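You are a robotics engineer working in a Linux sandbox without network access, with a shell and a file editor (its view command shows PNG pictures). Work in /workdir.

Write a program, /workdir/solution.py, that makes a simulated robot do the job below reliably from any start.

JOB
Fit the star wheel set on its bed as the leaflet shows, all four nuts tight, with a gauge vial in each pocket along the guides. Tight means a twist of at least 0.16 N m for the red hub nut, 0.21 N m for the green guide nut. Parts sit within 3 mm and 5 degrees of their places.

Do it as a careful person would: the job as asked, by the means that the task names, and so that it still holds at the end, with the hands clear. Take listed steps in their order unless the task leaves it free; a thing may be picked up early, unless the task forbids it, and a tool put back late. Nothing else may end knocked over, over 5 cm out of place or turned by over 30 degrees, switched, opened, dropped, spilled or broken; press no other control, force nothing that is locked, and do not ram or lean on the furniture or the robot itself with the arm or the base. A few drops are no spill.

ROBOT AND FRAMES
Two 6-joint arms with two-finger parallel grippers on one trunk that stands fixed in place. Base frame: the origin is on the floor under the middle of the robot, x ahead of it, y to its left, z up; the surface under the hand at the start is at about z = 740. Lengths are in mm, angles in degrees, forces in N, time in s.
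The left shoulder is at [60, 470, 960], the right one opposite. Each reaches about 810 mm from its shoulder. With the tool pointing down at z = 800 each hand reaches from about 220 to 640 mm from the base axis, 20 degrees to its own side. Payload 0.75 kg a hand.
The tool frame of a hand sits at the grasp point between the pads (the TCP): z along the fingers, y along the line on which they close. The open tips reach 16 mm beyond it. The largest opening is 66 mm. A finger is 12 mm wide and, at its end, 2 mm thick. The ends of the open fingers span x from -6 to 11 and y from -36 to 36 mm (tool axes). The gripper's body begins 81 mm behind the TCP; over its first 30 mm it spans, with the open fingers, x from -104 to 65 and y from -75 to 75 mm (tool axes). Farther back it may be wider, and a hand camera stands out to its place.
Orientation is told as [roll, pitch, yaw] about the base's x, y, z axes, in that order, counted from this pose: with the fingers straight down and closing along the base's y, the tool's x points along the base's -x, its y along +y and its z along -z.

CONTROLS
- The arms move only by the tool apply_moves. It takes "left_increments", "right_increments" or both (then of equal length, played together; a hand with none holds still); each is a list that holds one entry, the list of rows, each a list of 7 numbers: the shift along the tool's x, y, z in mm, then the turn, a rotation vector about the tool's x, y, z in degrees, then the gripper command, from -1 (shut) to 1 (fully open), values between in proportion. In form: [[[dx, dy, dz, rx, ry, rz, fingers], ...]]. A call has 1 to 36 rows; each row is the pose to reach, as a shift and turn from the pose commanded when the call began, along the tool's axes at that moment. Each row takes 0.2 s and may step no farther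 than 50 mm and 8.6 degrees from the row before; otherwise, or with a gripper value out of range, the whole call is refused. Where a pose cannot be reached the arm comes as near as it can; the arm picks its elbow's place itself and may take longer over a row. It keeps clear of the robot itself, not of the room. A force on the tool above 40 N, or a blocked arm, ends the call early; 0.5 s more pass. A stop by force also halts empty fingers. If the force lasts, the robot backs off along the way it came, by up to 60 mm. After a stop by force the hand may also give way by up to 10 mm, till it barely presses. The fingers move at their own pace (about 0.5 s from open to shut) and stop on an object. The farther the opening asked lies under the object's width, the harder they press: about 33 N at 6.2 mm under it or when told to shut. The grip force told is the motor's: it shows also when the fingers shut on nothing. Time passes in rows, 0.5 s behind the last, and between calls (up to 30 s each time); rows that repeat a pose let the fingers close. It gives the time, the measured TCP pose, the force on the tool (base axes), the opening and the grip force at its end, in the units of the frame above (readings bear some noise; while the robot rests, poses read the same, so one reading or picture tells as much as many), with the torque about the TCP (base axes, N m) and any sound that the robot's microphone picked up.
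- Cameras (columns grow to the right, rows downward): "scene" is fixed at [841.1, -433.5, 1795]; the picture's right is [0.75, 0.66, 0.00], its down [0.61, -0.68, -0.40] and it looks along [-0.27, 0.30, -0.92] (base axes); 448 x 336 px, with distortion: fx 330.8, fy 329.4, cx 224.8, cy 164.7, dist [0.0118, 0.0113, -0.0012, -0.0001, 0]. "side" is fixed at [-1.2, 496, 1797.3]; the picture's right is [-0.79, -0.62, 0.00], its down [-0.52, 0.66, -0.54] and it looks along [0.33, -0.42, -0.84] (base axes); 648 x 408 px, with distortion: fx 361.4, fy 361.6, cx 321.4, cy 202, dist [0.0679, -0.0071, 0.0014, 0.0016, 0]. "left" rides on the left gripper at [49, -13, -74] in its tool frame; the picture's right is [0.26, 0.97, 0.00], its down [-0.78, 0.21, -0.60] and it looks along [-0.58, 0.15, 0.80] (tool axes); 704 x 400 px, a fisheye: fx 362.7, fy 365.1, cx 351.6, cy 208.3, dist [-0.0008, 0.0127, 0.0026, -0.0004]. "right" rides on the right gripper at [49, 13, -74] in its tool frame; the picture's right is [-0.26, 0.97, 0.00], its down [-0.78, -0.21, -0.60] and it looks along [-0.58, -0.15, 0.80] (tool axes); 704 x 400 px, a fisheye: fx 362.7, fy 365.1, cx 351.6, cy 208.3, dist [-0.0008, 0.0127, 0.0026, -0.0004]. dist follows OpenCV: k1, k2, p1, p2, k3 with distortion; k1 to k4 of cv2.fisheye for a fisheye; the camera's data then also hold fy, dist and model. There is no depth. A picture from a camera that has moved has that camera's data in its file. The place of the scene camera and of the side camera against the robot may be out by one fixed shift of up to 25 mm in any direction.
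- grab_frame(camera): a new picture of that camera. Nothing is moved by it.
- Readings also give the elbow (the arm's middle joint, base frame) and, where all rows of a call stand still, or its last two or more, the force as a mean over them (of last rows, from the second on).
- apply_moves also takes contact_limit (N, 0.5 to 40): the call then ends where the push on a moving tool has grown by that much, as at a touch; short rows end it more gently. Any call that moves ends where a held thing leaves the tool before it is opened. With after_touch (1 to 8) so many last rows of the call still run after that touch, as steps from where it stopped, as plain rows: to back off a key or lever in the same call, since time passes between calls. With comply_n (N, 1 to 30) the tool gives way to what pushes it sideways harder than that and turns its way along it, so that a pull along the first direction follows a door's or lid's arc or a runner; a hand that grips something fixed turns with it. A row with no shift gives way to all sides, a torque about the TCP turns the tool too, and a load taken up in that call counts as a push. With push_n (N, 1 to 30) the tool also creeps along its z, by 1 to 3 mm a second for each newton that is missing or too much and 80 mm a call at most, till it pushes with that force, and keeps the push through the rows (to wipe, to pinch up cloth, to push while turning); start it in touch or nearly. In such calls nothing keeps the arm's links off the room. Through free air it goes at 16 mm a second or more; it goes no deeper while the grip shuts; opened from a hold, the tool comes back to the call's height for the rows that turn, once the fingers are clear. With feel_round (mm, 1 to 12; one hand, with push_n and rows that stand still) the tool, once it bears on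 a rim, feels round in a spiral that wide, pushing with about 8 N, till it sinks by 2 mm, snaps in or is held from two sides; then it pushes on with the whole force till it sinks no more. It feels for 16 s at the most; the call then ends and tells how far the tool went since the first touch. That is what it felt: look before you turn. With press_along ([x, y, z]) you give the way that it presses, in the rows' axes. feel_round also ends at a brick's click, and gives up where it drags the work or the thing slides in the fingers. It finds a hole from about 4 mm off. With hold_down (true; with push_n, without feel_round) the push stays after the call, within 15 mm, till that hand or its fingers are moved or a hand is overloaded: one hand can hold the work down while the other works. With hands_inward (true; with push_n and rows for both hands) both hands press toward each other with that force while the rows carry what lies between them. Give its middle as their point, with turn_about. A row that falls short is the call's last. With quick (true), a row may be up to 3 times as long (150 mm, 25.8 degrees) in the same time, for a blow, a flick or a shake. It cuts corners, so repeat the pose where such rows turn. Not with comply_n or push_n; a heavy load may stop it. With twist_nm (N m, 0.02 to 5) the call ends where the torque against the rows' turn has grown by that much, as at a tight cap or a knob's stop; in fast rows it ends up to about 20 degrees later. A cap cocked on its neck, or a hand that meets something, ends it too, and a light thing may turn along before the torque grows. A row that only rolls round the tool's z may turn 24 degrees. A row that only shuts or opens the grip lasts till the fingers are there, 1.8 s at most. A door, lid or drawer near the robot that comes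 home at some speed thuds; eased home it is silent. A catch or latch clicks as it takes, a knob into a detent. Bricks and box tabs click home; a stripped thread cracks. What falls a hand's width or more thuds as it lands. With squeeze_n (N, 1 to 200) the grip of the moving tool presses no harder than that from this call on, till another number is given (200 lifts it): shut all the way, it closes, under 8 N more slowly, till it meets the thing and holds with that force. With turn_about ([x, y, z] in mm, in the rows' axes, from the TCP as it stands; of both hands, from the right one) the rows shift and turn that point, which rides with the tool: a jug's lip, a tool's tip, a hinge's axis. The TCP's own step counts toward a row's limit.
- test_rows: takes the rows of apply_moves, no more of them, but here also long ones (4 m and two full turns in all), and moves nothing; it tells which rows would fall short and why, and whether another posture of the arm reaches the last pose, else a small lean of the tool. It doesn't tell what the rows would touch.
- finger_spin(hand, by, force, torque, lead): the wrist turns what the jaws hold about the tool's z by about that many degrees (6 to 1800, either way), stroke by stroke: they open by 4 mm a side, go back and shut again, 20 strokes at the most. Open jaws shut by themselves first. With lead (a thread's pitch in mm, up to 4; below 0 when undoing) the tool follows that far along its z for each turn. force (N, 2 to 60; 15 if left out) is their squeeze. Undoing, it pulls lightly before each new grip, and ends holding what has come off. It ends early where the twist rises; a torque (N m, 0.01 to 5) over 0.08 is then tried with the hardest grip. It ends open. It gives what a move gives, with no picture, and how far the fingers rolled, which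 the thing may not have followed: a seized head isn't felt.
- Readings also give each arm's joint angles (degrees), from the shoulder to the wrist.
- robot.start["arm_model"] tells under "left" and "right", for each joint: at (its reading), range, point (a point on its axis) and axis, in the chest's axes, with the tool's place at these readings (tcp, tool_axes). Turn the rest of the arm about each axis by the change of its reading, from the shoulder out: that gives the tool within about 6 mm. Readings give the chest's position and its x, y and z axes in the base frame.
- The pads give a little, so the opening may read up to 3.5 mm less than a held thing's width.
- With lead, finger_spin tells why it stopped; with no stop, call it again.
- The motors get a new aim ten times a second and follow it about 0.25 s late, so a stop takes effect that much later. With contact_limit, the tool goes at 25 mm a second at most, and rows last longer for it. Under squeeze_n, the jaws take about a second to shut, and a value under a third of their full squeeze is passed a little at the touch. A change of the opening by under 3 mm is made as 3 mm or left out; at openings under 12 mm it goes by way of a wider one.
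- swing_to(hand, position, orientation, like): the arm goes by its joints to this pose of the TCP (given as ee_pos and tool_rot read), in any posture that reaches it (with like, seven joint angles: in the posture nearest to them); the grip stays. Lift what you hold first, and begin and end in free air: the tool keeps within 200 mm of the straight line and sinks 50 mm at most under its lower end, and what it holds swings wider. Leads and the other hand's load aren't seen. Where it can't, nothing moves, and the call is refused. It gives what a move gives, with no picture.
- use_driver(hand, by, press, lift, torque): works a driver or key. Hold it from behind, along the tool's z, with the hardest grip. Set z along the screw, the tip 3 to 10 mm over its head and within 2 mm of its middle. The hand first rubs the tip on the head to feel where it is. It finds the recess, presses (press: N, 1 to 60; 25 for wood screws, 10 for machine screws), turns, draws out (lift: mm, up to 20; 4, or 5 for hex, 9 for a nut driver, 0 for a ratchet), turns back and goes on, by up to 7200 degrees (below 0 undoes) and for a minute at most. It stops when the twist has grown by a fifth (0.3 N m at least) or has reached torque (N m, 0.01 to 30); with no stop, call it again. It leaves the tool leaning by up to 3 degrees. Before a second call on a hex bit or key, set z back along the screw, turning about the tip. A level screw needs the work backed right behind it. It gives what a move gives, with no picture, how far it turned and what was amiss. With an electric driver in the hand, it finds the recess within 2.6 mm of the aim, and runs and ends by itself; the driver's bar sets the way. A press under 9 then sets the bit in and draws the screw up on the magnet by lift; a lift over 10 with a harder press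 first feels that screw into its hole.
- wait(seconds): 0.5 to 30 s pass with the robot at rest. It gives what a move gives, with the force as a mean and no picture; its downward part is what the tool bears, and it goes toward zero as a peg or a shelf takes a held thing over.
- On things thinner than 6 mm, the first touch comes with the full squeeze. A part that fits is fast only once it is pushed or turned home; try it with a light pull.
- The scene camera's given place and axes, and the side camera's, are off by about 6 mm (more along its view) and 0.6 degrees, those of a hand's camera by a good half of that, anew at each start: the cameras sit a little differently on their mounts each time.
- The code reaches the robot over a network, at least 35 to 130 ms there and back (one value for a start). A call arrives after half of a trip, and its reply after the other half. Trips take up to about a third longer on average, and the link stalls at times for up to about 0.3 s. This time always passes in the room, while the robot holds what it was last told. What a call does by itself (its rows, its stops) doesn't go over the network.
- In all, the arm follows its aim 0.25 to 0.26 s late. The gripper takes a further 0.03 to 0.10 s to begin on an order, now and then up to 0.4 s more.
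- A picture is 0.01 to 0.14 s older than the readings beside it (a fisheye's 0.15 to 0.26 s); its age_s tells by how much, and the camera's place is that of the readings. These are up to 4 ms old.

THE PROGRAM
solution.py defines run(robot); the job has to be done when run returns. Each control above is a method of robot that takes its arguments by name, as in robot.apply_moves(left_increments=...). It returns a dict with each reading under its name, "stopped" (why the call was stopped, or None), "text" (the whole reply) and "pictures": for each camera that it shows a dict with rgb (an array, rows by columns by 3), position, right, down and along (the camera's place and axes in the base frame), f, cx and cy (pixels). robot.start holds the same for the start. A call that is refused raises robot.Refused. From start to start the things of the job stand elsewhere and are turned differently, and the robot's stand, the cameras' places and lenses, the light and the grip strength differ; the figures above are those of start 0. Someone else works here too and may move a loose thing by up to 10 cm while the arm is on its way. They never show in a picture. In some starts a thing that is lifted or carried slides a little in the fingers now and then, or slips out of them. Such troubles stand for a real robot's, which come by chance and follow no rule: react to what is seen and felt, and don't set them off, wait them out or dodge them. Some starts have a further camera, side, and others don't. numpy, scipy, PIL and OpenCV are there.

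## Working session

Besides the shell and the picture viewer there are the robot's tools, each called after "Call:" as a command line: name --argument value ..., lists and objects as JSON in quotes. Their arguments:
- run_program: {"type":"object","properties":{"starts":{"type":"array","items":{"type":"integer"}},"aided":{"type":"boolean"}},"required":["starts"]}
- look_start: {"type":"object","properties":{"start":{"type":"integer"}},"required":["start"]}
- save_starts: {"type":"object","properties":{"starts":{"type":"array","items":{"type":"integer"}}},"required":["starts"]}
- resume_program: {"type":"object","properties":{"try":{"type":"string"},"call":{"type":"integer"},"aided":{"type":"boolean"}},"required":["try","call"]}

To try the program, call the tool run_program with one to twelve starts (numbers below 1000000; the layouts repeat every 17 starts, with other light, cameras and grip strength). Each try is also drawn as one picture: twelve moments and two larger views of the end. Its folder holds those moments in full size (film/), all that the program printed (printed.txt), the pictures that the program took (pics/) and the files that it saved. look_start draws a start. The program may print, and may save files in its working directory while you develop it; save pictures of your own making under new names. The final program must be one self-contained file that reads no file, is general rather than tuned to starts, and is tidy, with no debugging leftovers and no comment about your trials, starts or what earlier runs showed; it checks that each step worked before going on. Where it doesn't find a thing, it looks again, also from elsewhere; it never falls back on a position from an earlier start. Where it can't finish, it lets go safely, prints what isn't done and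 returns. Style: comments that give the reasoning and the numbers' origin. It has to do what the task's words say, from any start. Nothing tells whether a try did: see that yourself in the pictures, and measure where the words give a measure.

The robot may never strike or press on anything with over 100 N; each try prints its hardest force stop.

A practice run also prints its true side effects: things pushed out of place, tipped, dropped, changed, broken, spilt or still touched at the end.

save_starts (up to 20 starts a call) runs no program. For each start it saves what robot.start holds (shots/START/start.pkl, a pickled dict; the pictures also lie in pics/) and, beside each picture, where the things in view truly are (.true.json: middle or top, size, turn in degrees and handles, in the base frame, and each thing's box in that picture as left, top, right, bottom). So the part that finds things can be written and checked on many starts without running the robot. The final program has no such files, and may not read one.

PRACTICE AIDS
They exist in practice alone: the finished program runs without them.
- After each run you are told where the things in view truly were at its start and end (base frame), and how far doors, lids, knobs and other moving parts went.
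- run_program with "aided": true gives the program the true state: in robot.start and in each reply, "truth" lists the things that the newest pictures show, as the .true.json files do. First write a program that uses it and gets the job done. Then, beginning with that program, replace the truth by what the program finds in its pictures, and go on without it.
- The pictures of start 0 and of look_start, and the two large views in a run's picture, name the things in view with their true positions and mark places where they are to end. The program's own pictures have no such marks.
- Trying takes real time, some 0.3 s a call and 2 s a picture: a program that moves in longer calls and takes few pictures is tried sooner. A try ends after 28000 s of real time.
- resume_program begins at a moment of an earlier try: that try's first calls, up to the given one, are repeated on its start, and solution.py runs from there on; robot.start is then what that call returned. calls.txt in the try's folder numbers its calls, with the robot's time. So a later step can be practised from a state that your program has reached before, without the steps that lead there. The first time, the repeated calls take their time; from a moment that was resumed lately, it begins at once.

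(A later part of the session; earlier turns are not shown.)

```bash
cd /workdir; ls; wc -l src/* dev/*; ls runs/027_start0 | head -50
```

```text
dev
old
pics
runs
shots
solution.py
src
start0
tools
view
    12 src/00_head.py
   101 src/10_geometry.py
   109 src/20_shapes.py
   179 src/30_vision.py
    78 src/40_parts.py
    65 src/45_kinematics.py
    88 src/50_belief.py
   212 src/60_arm.py
    75 src/70_world.py
    77 src/75_room.py
   170 src/80_plans.py
    18 src/85_seats.py
   170 src/90_handling.py
    38 dev/base0.py
    40 dev/base1.py
    81 dev/bedfits.pkl
     4 dev/beds.pkl
    18 dev/e1.py
    16 dev/e2.py
    26 dev/e3.py
    37 dev/e4.py
    31 dev/e5.py
    58 dev/h.py
    31 dev/kin.py
    30 dev/lib.py
     6 dev/mounts.pkl
    63 dev/spy.py
    45 dev/t.py
    73 dev/t2.py
    14 dev/t3.py
    26 dev/t4.py
    23 dev/t5.py
    21 dev/t6.py
    17 dev/t7.py
    33 dev/t8.py
    14 dev/t9.py
    14 dev/u1.py
    12 dev/u2.py
     4 dev/u3.py
    31 dev/u4.py
    25 dev/x0.py
    18 dev/x1.py
    21 dev/x2.py
    18 dev/x3.py
    14 dev/x4.py
    14 dev/x5.py
    15 dev/x6.py
    15 dev/x7.py
    15 dev/x8.py
    11 dev/x9.py
    36 dev/y1.py
     3 dev/y2.py
    17 dev/y3.py
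  2382 total
calls.txt
ck_s0_30.txt
ck_s1_66.txt
ck_s2_126.txt
ck_s3_163.txt
film
film.png
out.txt
pics
printed.txt
s0006.jpg
s0009.jpg
s0012.jpg
s0015.jpg
s0019.jpg
s0022.jpg
s0025.jpg
s0028.jpg
s0035.jpg
s0038.jpg
s0044.jpg
s0047.jpg
s0050.jpg
s0060.jpg
s0064.jpg
s0071.jpg
s0074.jpg
s0085.jpg
s0088.jpg
s0091.jpg
s0101.jpg
s0110.jpg
s0120.jpg
s0124.jpg
s0132.jpg
s0135.jpg
s0141.jpg
s0144.jpg
s0147.jpg
s0157.jpg
s0161.jpg
s0168.jpg
s0171.jpg
s0182.jpg
s0185.jpg
s0191.jpg
s0198.jpg
s0201.jpg
s0209.jpg
s0212.jpg
```

```bash
cd /workdir; cat src/00_head.py src/10_geometry.py src/20_shapes.py src/30_vision.py
```

```text
"""Fits the star wheel set on its bed."""
import math
from collections import namedtuple
from functools import cached_property

import cv2
import numpy as np
from scipy.ndimage import maximum_filter1d
from scipy.optimize import lsq_linear
from scipy.spatial.transform import Rotation


# ---------------------------------------------------------------------------------------------
# Frames.  A pose is a 4 x 4 matrix, lengths are in mm and angles in degrees.
# ---------------------------------------------------------------------------------------------

X, Y, Z = np.eye(3)
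TOOL_DOWN = np.diag([-1.0, 1.0, -1.0])  # the tool's axes at roll = pitch = yaw = 0


def turn(vector):
    return Rotation.from_rotvec(vector, degrees=True).as_matrix()


def turn_of(matrix):
    return Rotation.from_matrix(matrix).as_rotvec(degrees=True)


def about(axis, angle):
    """The turn about the x (0), y (1) or z (2) axis."""
    c, s = math.cos(math.radians(angle)), math.sin(math.radians(angle))
    i, j = (axis + 1) % 3, (axis + 2) % 3
    matrix = np.eye(3)
    matrix[i, i], matrix[i, j], matrix[j, i], matrix[j, j] = c, -s, s, c
    return matrix


def pose(place=(0, 0, 0), axes=None):
    frame = np.eye(4)
    frame[:3, 3] = place
    if axes is not None:
        frame[:3, :3] = axes
    return frame


def upright(x, y, z, yaw=0.0):
    return pose((x, y, z), about(2, yaw))


def inverse(frame):
    return pose(-frame[:3, :3].T @ frame[:3, 3], frame[:3, :3].T)


def moved(frame, points):
    return np.asarray(points, float) @ frame[:3, :3].T + frame[:3, 3]


def shifted(frames, by):
    """Poses moved along the outer frame's axes."""
    frames = np.array(frames)
    frames[..., :3, 3] += by
    return frames


def between(first, last, share):
    way = gap(last, first) * share
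    return pose(first[:3, 3] + way[:3], turn(way[3:]) @ first[:3, :3])


def nudge(six):
    """The pose of a shift (first three numbers) and a rotation vector (last three)."""
    return pose(six[:3], turn(six[3:]))


def gap(goal, now):
    """The shift and the turn, in the outer frame's axes, that lead from one pose to another."""
    return np.r_[goal[:3, 3] - now[:3, 3], turn_of(goal[:3, :3] @ now[:3, :3].T)]


def leverage(frame):
    """How small shifts and turns in a pose's own axes shift and turn the outer frame (6 x 6)."""
    axes, arm = frame[:3, :3], frame[:3, 3]
    return np.block([[axes, np.radians(np.cross(arm, axes.T)).T], [0 * axes, axes]])


def yaw_of(frame):
    return math.degrees(math.atan2(frame[1, 0] - frame[0, 1], frame[0, 0] + frame[1, 1]))


def tilt_of(frame):
    return math.degrees(math.acos(np.clip(frame[2, 2], -1, 1)))


def bearing(vector):
    return math.degrees(math.atan2(vector[1], vector[0]))


def heading(angle):
    return about(2, angle)[:, 0]


def wrap(angle, period=360.0):
    return (angle + period / 2) % period - period / 2


def unit(vectors):
    return vectors / (np.linalg.norm(vectors, axis=-1, keepdims=True) + 1e-12)


def length(vector):
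    return float(np.linalg.norm(vector))


# ---------------------------------------------------------------------------------------------
# Solids: their edges as a camera sees them, and what they hide.
# ---------------------------------------------------------------------------------------------

def arc(radius, start=0.0, end=360.0, middle=(0, 0), count=48):
    angles = np.radians(np.linspace(start, end, count, endpoint=abs(end - start) < 360))
    return np.c_[np.cos(angles), np.sin(angles)] * radius + middle


def box(x0, x1, y0, y1):
    return np.array([(x0, y0), (x1, y0), (x1, y1), (x0, y1)], float)


def level(outline, z):
    return np.c_[outline, np.full(len(outline), z)]


def wall(rings, spacing):
    """Samples of the edges of a wall through rising rings: point, step, both faces' normals."""
    rings = np.array(rings)
    ahead = np.roll(rings, -1, 1)
    faces = unit(np.cross(ahead[:-1] + ahead[1:] - rings[:-1] - rings[1:], rings[1:] + ahead[1:] - rings[:-1] - ahead[:-1]))
    cap = np.tile(Z, (1, rings.shape[1], 1))
    capped = np.concatenate([-cap, faces, cap])
    around = np.concatenate([rings, ahead - rings, capped[:-1], capped[1:]], 2).reshape(-1, 12)
    upward = np.concatenate([rings[:-1], rings[1:] - rings[:-1], np.roll(faces, 1, 1), faces], 2).reshape(-1, 12)
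    edges = np.vstack([around, upward])
    counts = np.ceil(np.linalg.norm(edges[:, 3:6], axis=1) / spacing).astype(int)
    samples = np.repeat(edges, counts, 0)
    samples[:, 3:6] /= np.repeat(counts, counts)[:, None]
    samples[:, :3] += samples[:, 3:6] * (np.concatenate([np.arange(n) for n in counts]) + 0.5)[:, None]
    return samples


class Solid:
    """An anticlockwise outline, scaled along z by a profile of (scale, z), with upright holes."""

    CELL = 0.25  # of the raster that tells how far a point lies from the outline
    RIM = 40  # that raster's border, in cells

    def __init__(self, outline, profile, holes=(), at=(0, 0), spacing=1.0):
        self.at = np.array([*at, 0.0])
        self.scales, self.heights = np.array(profile, float).T
        self.size = self.scales.max()
        walls = [wall([level(outline * scale, z) for scale, z in profile], spacing)]
        walls += [wall([level(hole[::-1], z) for z in self.heights[[0, -1]]], spacing) for hole in holes]
        self.edges = np.vstack(walls)
        self.edges[:, :3] += self.at
        self.low = np.r_[outline.min(0) * self.size, self.heights[0]]
        self.high = np.r_[outline.max(0) * self.size, self.heights[-1]]
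        self.corner = self.low[:2] - self.RIM * self.CELL
        cells = ((self.high[:2] - self.low[:2]) / self.CELL).astype(int) + 2 * self.RIM
        mask = np.zeros(cells[::-1], np.uint8)
        for k, line in enumerate([outline * self.size, *holes]):
            cv2.fillPoly(mask, [np.round((line - self.corner) / self.CELL * 16).astype(np.int32)], int(k == 0), shift=4)
        self.field = self.CELL * (cv2.distanceTransform(1 - mask, cv2.DIST_L2, 5) - cv2.distanceTransform(mask, cv2.DIST_L2, 5))

    def distance(self, points):
        """About how far points lie outside the solid (below 0: inside)."""
        points = points - self.at
        scale = np.interp(points[..., 2], self.heights, self.scales) / self.size
        cell = (points[..., :2] / scale[..., None] - self.corner) / self.CELL
        kept = np.clip(cell, 0, np.array(self.field.shape[::-1]) - 1)
        index = (kept + 0.5).astype(int)
        aside = scale * (self.field[index[..., 1], index[..., 0]] + self.CELL * np.linalg.norm(cell - kept, axis=-1))
        above = np.maximum(self.heights[0] - points[..., 2], points[..., 2] - self.heights[-1])
        return np.where((aside > 0) & (above > 0), np.hypot(aside, above), np.maximum(aside, above))

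    def hides(self, eye, points):
        """Whether the solid lies between the eye and each point."""
        way = eye - points
        safe = np.where(np.abs(way) < 1e-9, 1e-9, way)
        ends = np.stack([(self.low + self.at - points) / safe, (self.high + self.at - points) / safe])
        enter, leave = np.maximum(ends.min(0).max(1), 0), np.minimum(ends.max(0).min(1), 1)
        hidden = enter < leave
        if hidden.any():
            steps = np.linspace(enter[hidden], leave[hidden], 20, axis=1)[..., None]
            hidden[hidden] = (self.distance(points[hidden, None] + way[hidden, None] * steps) < -0.5).any(1)
        return hidden


def lathe(profile, bore=None, at=(0, 0)):
    """A turned solid from (radius, z) pairs."""
    return Solid(arc(1.0), profile, [arc(bore, count=32)] if bore else [], at)


class Shape:
    """A rigid thing made of solids, its origin in the middle of its underside."""

    SHARP = math.cos(math.radians(50))  # flatter creases show too faintly to be relied on

    def __init__(self, *solids):
        self.solids = solids
        self.edges = np.vstack([solid.edges for solid in solids])
        self.sharp = (self.edges[:, 6:9] * self.edges[:, 9:12]).sum(1) < self.SHARP

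    def contours(self, eye):
        """Points and steps of the outlines and creases that face the eye."""
        sight = eye - self.edges[:, :3]
        first, second = (self.edges[:, 6:9] * sight).sum(1) > 0, (self.edges[:, 9:12] * sight).sum(1) > 0
        return self.edges[(first != second) | (self.sharp & first), :6]

    def hides(self, eye, points):
        return np.any([solid.hides(eye, points) for solid in self.solids], 0)

    def distance(self, points):
        return np.min([solid.distance(points) for solid in self.solids], 0)


# ---------------------------------------------------------------------------------------------
# Pictures, and fitting known shapes to their edges.
# ---------------------------------------------------------------------------------------------

class View:
    """One picture with its lens.  Points are given in the camera's own frame."""

    BINS = 8  # of the edges' directions

    def __init__(self, picture):
        self.rgb = picture["rgb"]
        self.focal = np.array([picture["f"], picture.get("fy", picture["f"])])
        self.centre = np.array([picture["cx"], picture["cy"]])
        self.dist = np.array(picture.get("dist", np.zeros(5)), float)
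        self.fisheye = picture.get("model") == "fisheye"
        self.told = pose(picture["position"], Rotation.from_matrix(np.array([picture[k] for k in ("right", "down", "along")]).T).as_matrix())
        self.size = np.array(self.rgb.shape[1::-1])
        self.blind = np.zeros(self.rgb.shape[:2], bool)  # where the hand's own fingers are
        self.smooth = cv2.GaussianBlur(self.rgb.astype(np.float32), (0, 0), 0.8)

    def pixels(self, points):
        k = self.dist
        if self.fisheye:
            off = np.hypot(points[..., 0], points[..., 1]) + 1e-9
            angle = np.arctan2(off, points[..., 2])
            bent = angle * np.polyval([k[3], k[2], k[1], k[0], 1], np.minimum(angle, 1.4) ** 2)
            return self.centre + self.focal * points[..., :2] * (bent / off)[..., None]
        x, y = (points[..., i] / np.maximum(points[..., 2], 1e-6) for i in (0, 1))
        r2 = x * x + y * y
        gain = np.polyval([k[4], k[1], k[0], 1], np.minimum(r2, 3))
        return self.centre + self.focal * np.stack([x * gain + 2 * k[2] * x * y + k[3] * (r2 + 2 * x * x),
                                                    y * gain + 2 * k[3] * x * y + k[2] * (r2 + 2 * y * y)], -1)

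    def rays(self, pixels):
        pixels = np.array(pixels, float).reshape(-1, 1, 2)
        lens = np.array([[self.focal[0], 0, self.centre[0]], [0, self.focal[1], self.centre[1]], [0, 0, 1]])
        flat = (cv2.fisheye if self.fisheye else cv2).undistortPoints(pixels, lens, self.dist)[:, 0]
        return unit(np.c_[flat, np.ones(len(flat))])

    def open_at(self, pixels, margin=3):
        """Whether pixels lie in the picture and clear of the fingers."""
        inside = ((pixels >= margin) & (pixels < self.size - 1 - margin)).all(-1)
        return inside & ~self.at(self.blind, pixels)

    def at(self, image, pixels):
        index = np.clip(np.round(pixels), 0, self.size - 1).astype(int)
        return image[index[..., 1], index[..., 0]]

    @cached_property
    def slopes(self):
        return [cv2.Sobel(self.smooth, cv2.CV_32F, dx, 1 - dx, scale=1 / 8) for dx in (1, 0)]

    @cached_property
    def grain(self):
        """The slope that noise alone gives: most of a picture is plain table and wall."""
        return max(0.35, float(np.median(np.sqrt((self.slopes[0] ** 2 + self.slopes[1] ** 2).mean(2))[~self.blind])))

    @cached_property
    def edge_maps(self):
        """For each direction, how near an edge of that direction is, less the clutter around."""
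        gx, gy = self.slopes
        xx, yy, xy = (cv2.GaussianBlur(m.mean(2), (0, 0), 0.7) for m in (gx * gx, gy * gy, gx * gy))
        angle, strength = 0.5 * np.arctan2(2 * xy, xx - yy), np.sqrt(np.hypot(xx - yy, 2 * xy))
        v, u = np.indices(angle.shape, np.float32)
        ridge = (strength > 2 * self.grain) & ~self.blind
        for side in (-1, 1):
            ridge &= strength >= cv2.remap(strength, u + side * np.cos(angle), v + side * np.sin(angle), cv2.INTER_LINEAR)
        maps = []
        for k in range(self.BINS):
            chosen = ridge & (np.abs(wrap(angle - k * np.pi / self.BINS, np.pi)) < np.pi / self.BINS)
            near = np.exp(-cv2.distanceTransform((~chosen).astype(np.uint8), cv2.DIST_L2, 3) ** 2 / (2 * 2.5 ** 2))
            maps.append(near - cv2.blur(near, (25, 25)))
        return np.array(maps)

    def edges_across(self, pixels, normals, reach):
        """Offsets and weights of the edges met along each normal within reach pixels."""
        offsets = np.arange(-reach - 1, reach + 1.1, 0.5)
        spots = (pixels[:, None] + normals[:, None] * offsets[:, None]).astype(np.float32)
        tangents = (normals[:, ::-1] * (-1, 1)).astype(np.float32)[:, None]
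        gx, gy = (sum(cv2.remap(slope, spots + side * tangents, None, cv2.INTER_CUBIC, borderMode=cv2.BORDER_REPLICATE)
                      for side in (-1.5, 0, 1.5)) / 3 for slope in self.slopes)
        nx, ny = normals[:, 0, None, None], normals[:, 1, None, None]
        across, along = np.sqrt(((gx * nx + gy * ny) ** 2).mean(2)), np.sqrt(((gy * nx - gx * ny) ** 2).mean(2))
        before, here, after = across[:, :-2], across[:, 1:-1], across[:, 2:]
        peak = (here > before) & (here >= after) & (along[:, 1:-1] < 0.6 * here) & self.open_at(spots[:, 1:-1], 2)
        place = offsets[1:-1] + 0.25 * (before - after) / np.minimum(before - 2 * here + after, -1e-6) * peak
        # Faint edges count nearly as much as strong ones once they stand out of the grain, but
        # the halo of a strong edge right beside them does not.
        weight = peak * here ** 2 / (here ** 2 + (2.5 * self.grain) ** 2) * np.sqrt(here / (maximum_filter1d(here, 13, axis=1) + 1e-6))
        best = np.argsort(-weight, 1)[:, :6]
        return np.take_along_axis(place, best, 1), np.take_along_axis(weight, best, 1)


Fit = namedtuple("Fit", "pose state information score share seen")


def sighted(view, shape, frame, blockers=(), most=700):
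    """The visible contour of a shape with this pose in the camera: points and steps, in its axes."""
    found = shape.contours(inverse(frame)[:3, 3])
    points = moved(frame, found[:, :3])
    found = found[view.open_at(view.pixels(points)) & (points[:, 2] > 10)]
    if len(found):
        # One sample in two pixels of contour is all the picture holds.
        ends = [view.pixels(moved(frame, found[:, :3] + k * found[:, 3:])) for k in (0, 1)]
        run = np.cumsum(np.linalg.norm(ends[1] - ends[0], axis=1))
        found = found[np.unique((run / max(2.0, run[-1] / (1.5 * most))).astype(int), return_index=True)[1]]
    for blocker, place in [(shape, frame), *blockers]:
        found = found[~blocker.hides(inverse(place)[:3, 3], moved(inverse(place) @ frame, found[:, :3]))]
    return found[:, :3], found[:, 3:]


def fit(view, shape, guess, root, blockers=()):
    """Fits a shape to the picture's edges; None where too little of it is in view.

    guess is its pose in the camera, and may be off by nudge(root @ state) for a state of six
    standard normal numbers.  The result holds the pose, that state with its information matrix,
    a score, the share of the contour that lies on edges, and the number of samples.
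    """
    def placed(state):
        return guess @ nudge(root @ state)

    def linear(state, points, steps):
        pixels = view.pixels(moved(placed(state), points))
        normals = unit(view.pixels(moved(placed(state), points + 0.1 * steps)) - pixels)[:, ::-1] * (-1, 1)
        flow = np.stack([view.pixels(moved(placed(state + 0.01 * e), points)) - pixels for e in np.eye(6)], -1) / 0.01
        return pixels, normals, flow

    def refine(state, contour, widths):
        pixels, normals, flow = linear(state, *contour)
        slope = (flow * normals[..., None]).sum(1)
        offsets, weights = view.edges_across(pixels, normals, math.ceil(2.2 * widths[0]))
        step = np.zeros(6)
        for width in widths:
            for _ in range(4):
                # Each sample is drawn to the edges near it; 0.15 stands for "no edge here".
                pull = weights * np.exp(-0.5 * ((offsets - (slope @ step)[:, None]) / width) ** 2)
                trust = pull.sum(1) / (pull.sum(1) + 0.15)
                target = (pull * offsets).sum(1) / (pull.sum(1) + 1e-9)
                # Neighbouring samples err alike, so each counts for a fifth.
                weighted = slope.T * (0.2 * trust / width ** 2)
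                information = weighted @ slope + np.eye(6)
                step = np.linalg.solve(information, weighted @ target - state)
        support = (weights * np.exp(-0.5 * (offsets - (slope @ step)[:, None]) ** 2)).max(1)
        state = state + step
        return Fit(placed(state), state, information, 0.2 * support.sum() - 0.15 * state @ state, support.mean(), len(support))

    def voted(state, contour):
        """The states near this one that shift the whole contour onto the most edges."""
        pixels, normals, flow = linear(state, *contour)
        search = int(min(90, 3 * np.linalg.norm(flow.mean(0), 2)))
        if search <= 5:
            return [state]
        grid = np.arange(-search, search + 1, 2)
        shifts = np.stack(np.meshgrid(grid, grid), -1)
        bins = np.round(np.arctan2(normals[:, 1], normals[:, 0]) / np.pi * view.BINS).astype(int) % view.BINS
        spots = np.clip(np.round(pixels).astype(int) + shifts[:, :, None], 0, view.size - 1)
        votes = view.edge_maps[bins, spots[..., 1], spots[..., 0]].sum(-1)
        peaks = np.argwhere(votes == cv2.dilate(votes, np.ones((3, 3))))
        peaks = peaks[np.argsort(-votes[tuple(peaks.T)])[:3 + search // 30]]
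        flow = flow.reshape(-1, 6)
        solve = np.linalg.solve(flow.T @ flow / len(pixels) + 4 * np.eye(6), flow.T / len(pixels))
        return [state] + [state + solve @ np.tile(shifts[tuple(peak)], len(pixels)) for peak in peaks]

    contour = sighted(view, shape, guess, blockers, 300)
    if len(contour[0]) < 15:
        return None
    # Edges draw a contour in from about 4 pixels.  Where the doubt turns or swells it by more,
    # the search begins on both sides as well.
    _, normals, flow = linear(np.zeros(6), *contour)
    _, sizes, ways = np.linalg.svd(((flow - flow.mean(0)) * normals[..., None]).sum(1) / len(flow) ** 0.5, full_matrices=False)
    seeds = [np.zeros(6)] + [side * way for size, way in zip(sizes[:2], ways) if size > 2.5 for side in (-1.3, 1.3)]
    starts = [start for seed in seeds for start in voted(seed, contour)]
    found = max((refine(refine(state, contour, (4.0, 3.0)).state, contour, (2.5, 1.8, 1.2)) for state in starts), key=lambda f: f.score)
    for widths in ((2.0, 1.4, 1.0), (1.0, 0.8)):
        contour = sighted(view, shape, found.pose, blockers)
        if len(contour[0]) < 15:
            return None
        found = refine(found.state, contour, widths)
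    return found
```

```bash
cd /workdir; cat src/40_parts.py src/45_kinematics.py src/50_belief.py
```

```text
# ---------------------------------------------------------------------------------------------
# The set and the hand.  All sizes are measured on them in pictures of the hand cameras.
# ---------------------------------------------------------------------------------------------

TABLE = 740.0
PLATE = 10.0  # the bed's thickness
# The bed's frame lies on the plate under the shaft, x toward the middle post.
POSTS = [88 * heading(angle) for angle in (0, 90, -90)]
POST_TOP, SHAFT_TOP = 59.2, 72.0
BED = Shape(Solid(box(-80.2, 114.6, -120, 120), [(1, -10.8), (1, -0.5)]),
            Solid(box(-1, 1, -1, 1), [(7, 0), (7, 47.6), (4.3, 55)]),
            lathe([(3.2, 55), (3.2, SHAFT_TOP)]),
            *(lathe(profile, at=post[:2]) for post in POSTS for profile in ([(10, 0), (10, 12)], [(4, 12), (4, POST_TOP)])))


def wheel_shape():
    """A disc of radius 64 with eight pockets of radius 16 on radius 58, a boss and a square hole."""
    lip = math.degrees(math.acos((64 ** 2 + 58 ** 2 - 16 ** 2) / (2 * 64 * 58)))
    mouth = math.degrees(math.acos((16 ** 2 + 58 ** 2 - 64 ** 2) / (2 * 16 * 58)))
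    outline = []
    for angle in np.arange(22.5, 360, 45):
        outline += [arc(64, angle - 45 + lip, angle - lip, count=4)[:-1],
                    arc(16, angle + 180 + mouth, angle + 180 - mouth, 58 * heading(angle)[:2], 15)[:-1]]
    square = [box(-7.4, 7.4, -7.4, 7.4)]
    return Shape(Solid(np.vstack(outline), [(1, 0), (1, 10)], square), Solid(arc(22), [(1, 10), (1, 22)], square))


def nut_shape(radius, lobes):
    """A knob with six lobes, the first along x, on a round foot."""
    outline = arc(1, count=72) * (1 + lobes * np.cos(np.arange(72) * np.pi / 6))[:, None]
    return Shape(lathe([(11, 0), (11, 9)]), Solid(outline, [(radius, 9), (radius, 22.6), (radius - 1.6, 26)]),
                 lathe([(7, 26), (7, 26.2)]))


WHEEL = wheel_shape()
GUIDE = Shape(Solid(np.vstack([arc(100, -99, 99, count=60), arc(74, 99, -99, count=60)]), [(1, 0), (1, 10)],
                    [arc(4.5, middle=post[:2], count=24) for post in POSTS]))
COLLAR = Shape(lathe([(21, 0), (21, 12)], bore=10.7))
SPACER = Shape(lathe([(10, 0), (10, 12)], bore=4.5))
RED_NUT, GREEN_NUT = nut_shape(20.2, 0.06), nut_shape(13.7, 0.07)
VIAL = Shape(lathe([(14, 0), (15, 1.5), (15, 42), (13.6, 48.7), (8.4, 52.7), (8.4, 58.5)]), lathe([(9.8, 58.5), (9.8, 62)]))

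# Cuts through a finger from its root to its tip: z, then x from and to, then y from and to,
# counted outward from half the opening.
FINGER = np.array([(-81, -29, 14, 9, 24), (-67, -29, 26.5, 7.8, 22.7), (-60, -27, 30, 7.1, 22.6), (-53, -25, 29.5, 6.5, 22.4),
                   (-46, -22.6, 25, 5.8, 22.4), (-38, -19.9, 19.8, 5.1, 22.4), (15.3, -1.7, 8.3, 0.25, 2)])


def finger_rings(opening, side):
    return np.array([level(box(x0, x1, *sorted(side * (opening / 2 + np.array([y0, y1])))), z) for z, x0, x1, y0, y1 in FINGER])


class FingerTips:
    """The outlines of the fingers' wedges, in the form that fit takes."""

    def __init__(self, opening):
        edges = np.vstack([wall(finger_rings(opening, side)[-2:], 0.5) for side in (-1, 1)])
        self.edges, self.sharp = edges[edges[:, 2] > -30], False

    contours = Shape.contours

    @staticmethod
    def hides(eye, points):
        return np.zeros(len(points), bool)


def finger_mask(view, tool, opening):
    """The pixels that the fingers cover, the tool's pose being given in the camera."""
    mask = np.zeros(view.blind.shape, np.uint8)
    for side in (-1, 1):
        rings = finger_rings(opening, side)
        rings = np.concatenate([rings[:-2], np.linspace(rings[-2], rings[-1], 8)])
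        for pair in zip(rings, rings[1:]):
            rim = np.linspace(pair, np.roll(pair, 1, 1), 5).reshape(-1, 3)
            cv2.fillConvexPoly(mask, cv2.convexHull(np.round(view.pixels(moved(tool, rim))).astype(np.int32)), 1)
    return cv2.dilate(mask, cv2.getStructuringElement(cv2.MORPH_ELLIPSE, (7, 7))) > 0


# ---------------------------------------------------------------------------------------------
# An arm's links, from robot.start["arm_model"].  Its six angles are those of the waist, the
# shoulder, the elbow, the forearm's roll, the wrist's bend and the wrist's roll.
# ---------------------------------------------------------------------------------------------

UPPER_ARM = np.array([59.55, 0.0, 300.0])
FOREARM, HAND = 300.0, 199.74
LOWEST, HIGHEST = np.array([-175, -104, 2, -175, -105, -175.0]), np.array([175, 70, 178, 175, 126, 175.0])


def links(angles):
    """The joints' points and axes, and the tool's pose, all from the shoulder."""
    waist = about(2, angles[0])
    elbow = waist @ about(1, angles[1]) @ UPPER_ARM
    forearm = waist @ about(1, angles[1] + angles[2] - 90)
    wrist = elbow + FOREARM * forearm[:, 0]
    rolled = forearm @ about(0, angles[3])
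    hand = rolled @ about(1, angles[4]) @ about(0, angles[5])
    return (np.array([0 * Z, 0 * Z, elbow, wrist, wrist, wrist]),
            np.array([Z, waist[:, 1], waist[:, 1], forearm[:, 0], rolled[:, 1], hand[:, 0]]),
            pose(wrist + HAND * hand[:, 0], hand @ about(1, 90)))


def rates(angles, point):
    """How a point on the tool shifts and turns for a degree of each joint (6 x 6)."""
    points, axes, _ = links(angles)
    return np.c_[np.radians(np.cross(axes, point - points)), axes].T


def angles_for(tools, roll=0.0):
    """The angles that put the tool at each pose, elbow up; not numbers where it is too far.

    Of the wrist's two ways there, it is the one whose forearm is rolled nearer to roll.
    """
    wrist = tools[..., :3, 3] - HAND * tools[..., :3, 2]
    span, upper = np.linalg.norm(wrist, axis=-1), length(UPPER_ARM)
    span = np.where((span > 150) & (span < upper + FOREARM), span, np.nan)
    crank = math.atan2(UPPER_ARM[0], UPPER_ARM[2])
    lift = np.arccos((span ** 2 + upper ** 2 - FOREARM ** 2) / (2 * upper * span)) + np.arcsin(wrist[..., 2] / span)
    bend = np.arccos((span ** 2 - upper ** 2 - FOREARM ** 2) / (2 * upper * FOREARM))
    waist, dip = np.arctan2(wrist[..., 1], wrist[..., 0]), bend - lift
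    ahead = np.stack([np.cos(waist) * np.cos(dip), np.sin(waist) * np.cos(dip), -np.sin(dip)], -1)
    aside = np.stack([-np.sin(waist), np.cos(waist), 0 * waist], -1)
    rest = np.stack([ahead, aside, np.cross(ahead, aside)], -2) @ tools[..., :3, :3] @ about(1, -90)
    side = np.where(rest[..., 1, 0] * np.sin(np.radians(roll)) >= rest[..., 2, 0] * np.cos(np.radians(roll)), 1, -1)
    return np.degrees(np.stack([waist, np.pi / 2 - crank - lift, bend + crank,
                                np.arctan2(side * rest[..., 1, 0], -side * rest[..., 2, 0]),
                                side * np.arccos(np.clip(rest[..., 0, 0], -1, 1)),
                                np.arctan2(side * rest[..., 0, 1], side * rest[..., 0, 2])], -1))


def tool_axes(azimuth, lean):
    """The fingers point along azimuth, lean away from straight down, and close level."""
    return about(2, azimuth) @ about(1, -lean) @ TOOL_DOWN


def azimuth_of(tool):
    return wrap(bearing(tool[:3, 1]) - 90)


def tool_for(point, target, azimuth, lean):
    """The pose that puts a point of the tool on a target."""
    return pose(target, tool_axes(azimuth, lean)) @ pose(np.negative(point))


# ---------------------------------------------------------------------------------------------
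# What is believed: a tree of frames (arms, cameras, bed, parts) under one Kalman filter.  The
# joints read some degrees off, so every sighting corrects the arm as well as the thing seen.
# ---------------------------------------------------------------------------------------------

class Belief:
    # No sighting is better than the shapes are known: mm, then degrees.
    FLOOR = np.array([0.1, 0.1, 0.1, 0.05, 0.05, 0.05])

    def __init__(self):
        self.frames = []
        self.cover = np.zeros((0, 0))  # the covariance of all frames' errors, six numbers each

    def enrol(self, frame):
        self.frames.append(frame)
        self.cover = np.pad(self.cover, (0, 6))
        return slice(len(self.cover) - 6, len(self.cover))

    def slopes(self, camera, thing):
        """How each error of the belief shows in the thing's pose as the camera sees it."""
        slopes, place = np.zeros((6, len(self.cover))), thing.pose()
        for frame, sign in ((thing, 1), (camera, -1)):
            while frame:
                slopes[:, frame.slot] += sign * frame.effect(place)
                frame = frame.parent
        return slopes

    def root(self, slopes):
        return np.linalg.cholesky(slopes @ self.cover @ slopes.T + np.diag(self.FLOOR ** 2))

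    def adopt(self, slopes, found):
        """Takes in a fit that was made with these slopes' root."""
        gain = np.linalg.solve(self.root(slopes), slopes @ self.cover).T
        self.cover = self.cover - gain @ (np.eye(6) - np.linalg.inv(found.information)) @ gain.T
        change = gain @ found.state
        for frame in self.frames:
            frame.correct(change[frame.slot])


class Frame:
    """A pose on a parent frame (None: the room), unsure by sigma along and about its own axes."""

    def __init__(self, belief, parent, local, sigma):
        self.belief, self.slot = belief, belief.enrol(self)
        self.parent, self.local = parent, local
        self.doubt(sigma, kept=0)

    def pose(self):
        return self.parent.pose() @ self.local if self.parent else self.local

    def put(self, parent, place, sigma):
        """Hangs the frame on another parent; place is its pose in the room."""
        self.parent, self.local = parent, inverse(parent.pose()) @ place if parent else place
        self.doubt(sigma, kept=0)

    def doubt(self, sigma, kept=1.0, pivot=np.eye(4)):
        """Keeps this share of the frame's error so far, and adds one about a pose on the frame."""
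        cover, root = self.belief.cover, leverage(pivot) * sigma
        cover[self.slot] *= kept
        cover[:, self.slot] *= kept
        cover[self.slot, self.slot] += root @ root.T

    def effect(self, place):
        """How this frame's error shifts and turns a pose that rides on it, in that pose's axes."""
        return leverage(inverse(place) @ self.pose())

    def correct(self, error):
        self.local = self.local @ nudge(error)


class Joints(Frame):
    """An arm's links.  Their error is the six amounts by which the joints read too little."""

    def __init__(self, belief, base, sigma):
        self.read, self.offsets = np.zeros(6), np.zeros(6)
        super().__init__(belief, base, None, sigma)

    def pose(self, read=None):
        return self.parent.pose() @ links((self.read if read is None else read) + self.offsets)[2]

    def effect(self, place):
        place = inverse(self.parent.pose()) @ place
        return np.kron(np.eye(2), place[:3, :3].T) @ rates(self.read + self.offsets, place[:3, 3])

    def correct(self, error):
        self.offsets = self.offsets + error
```

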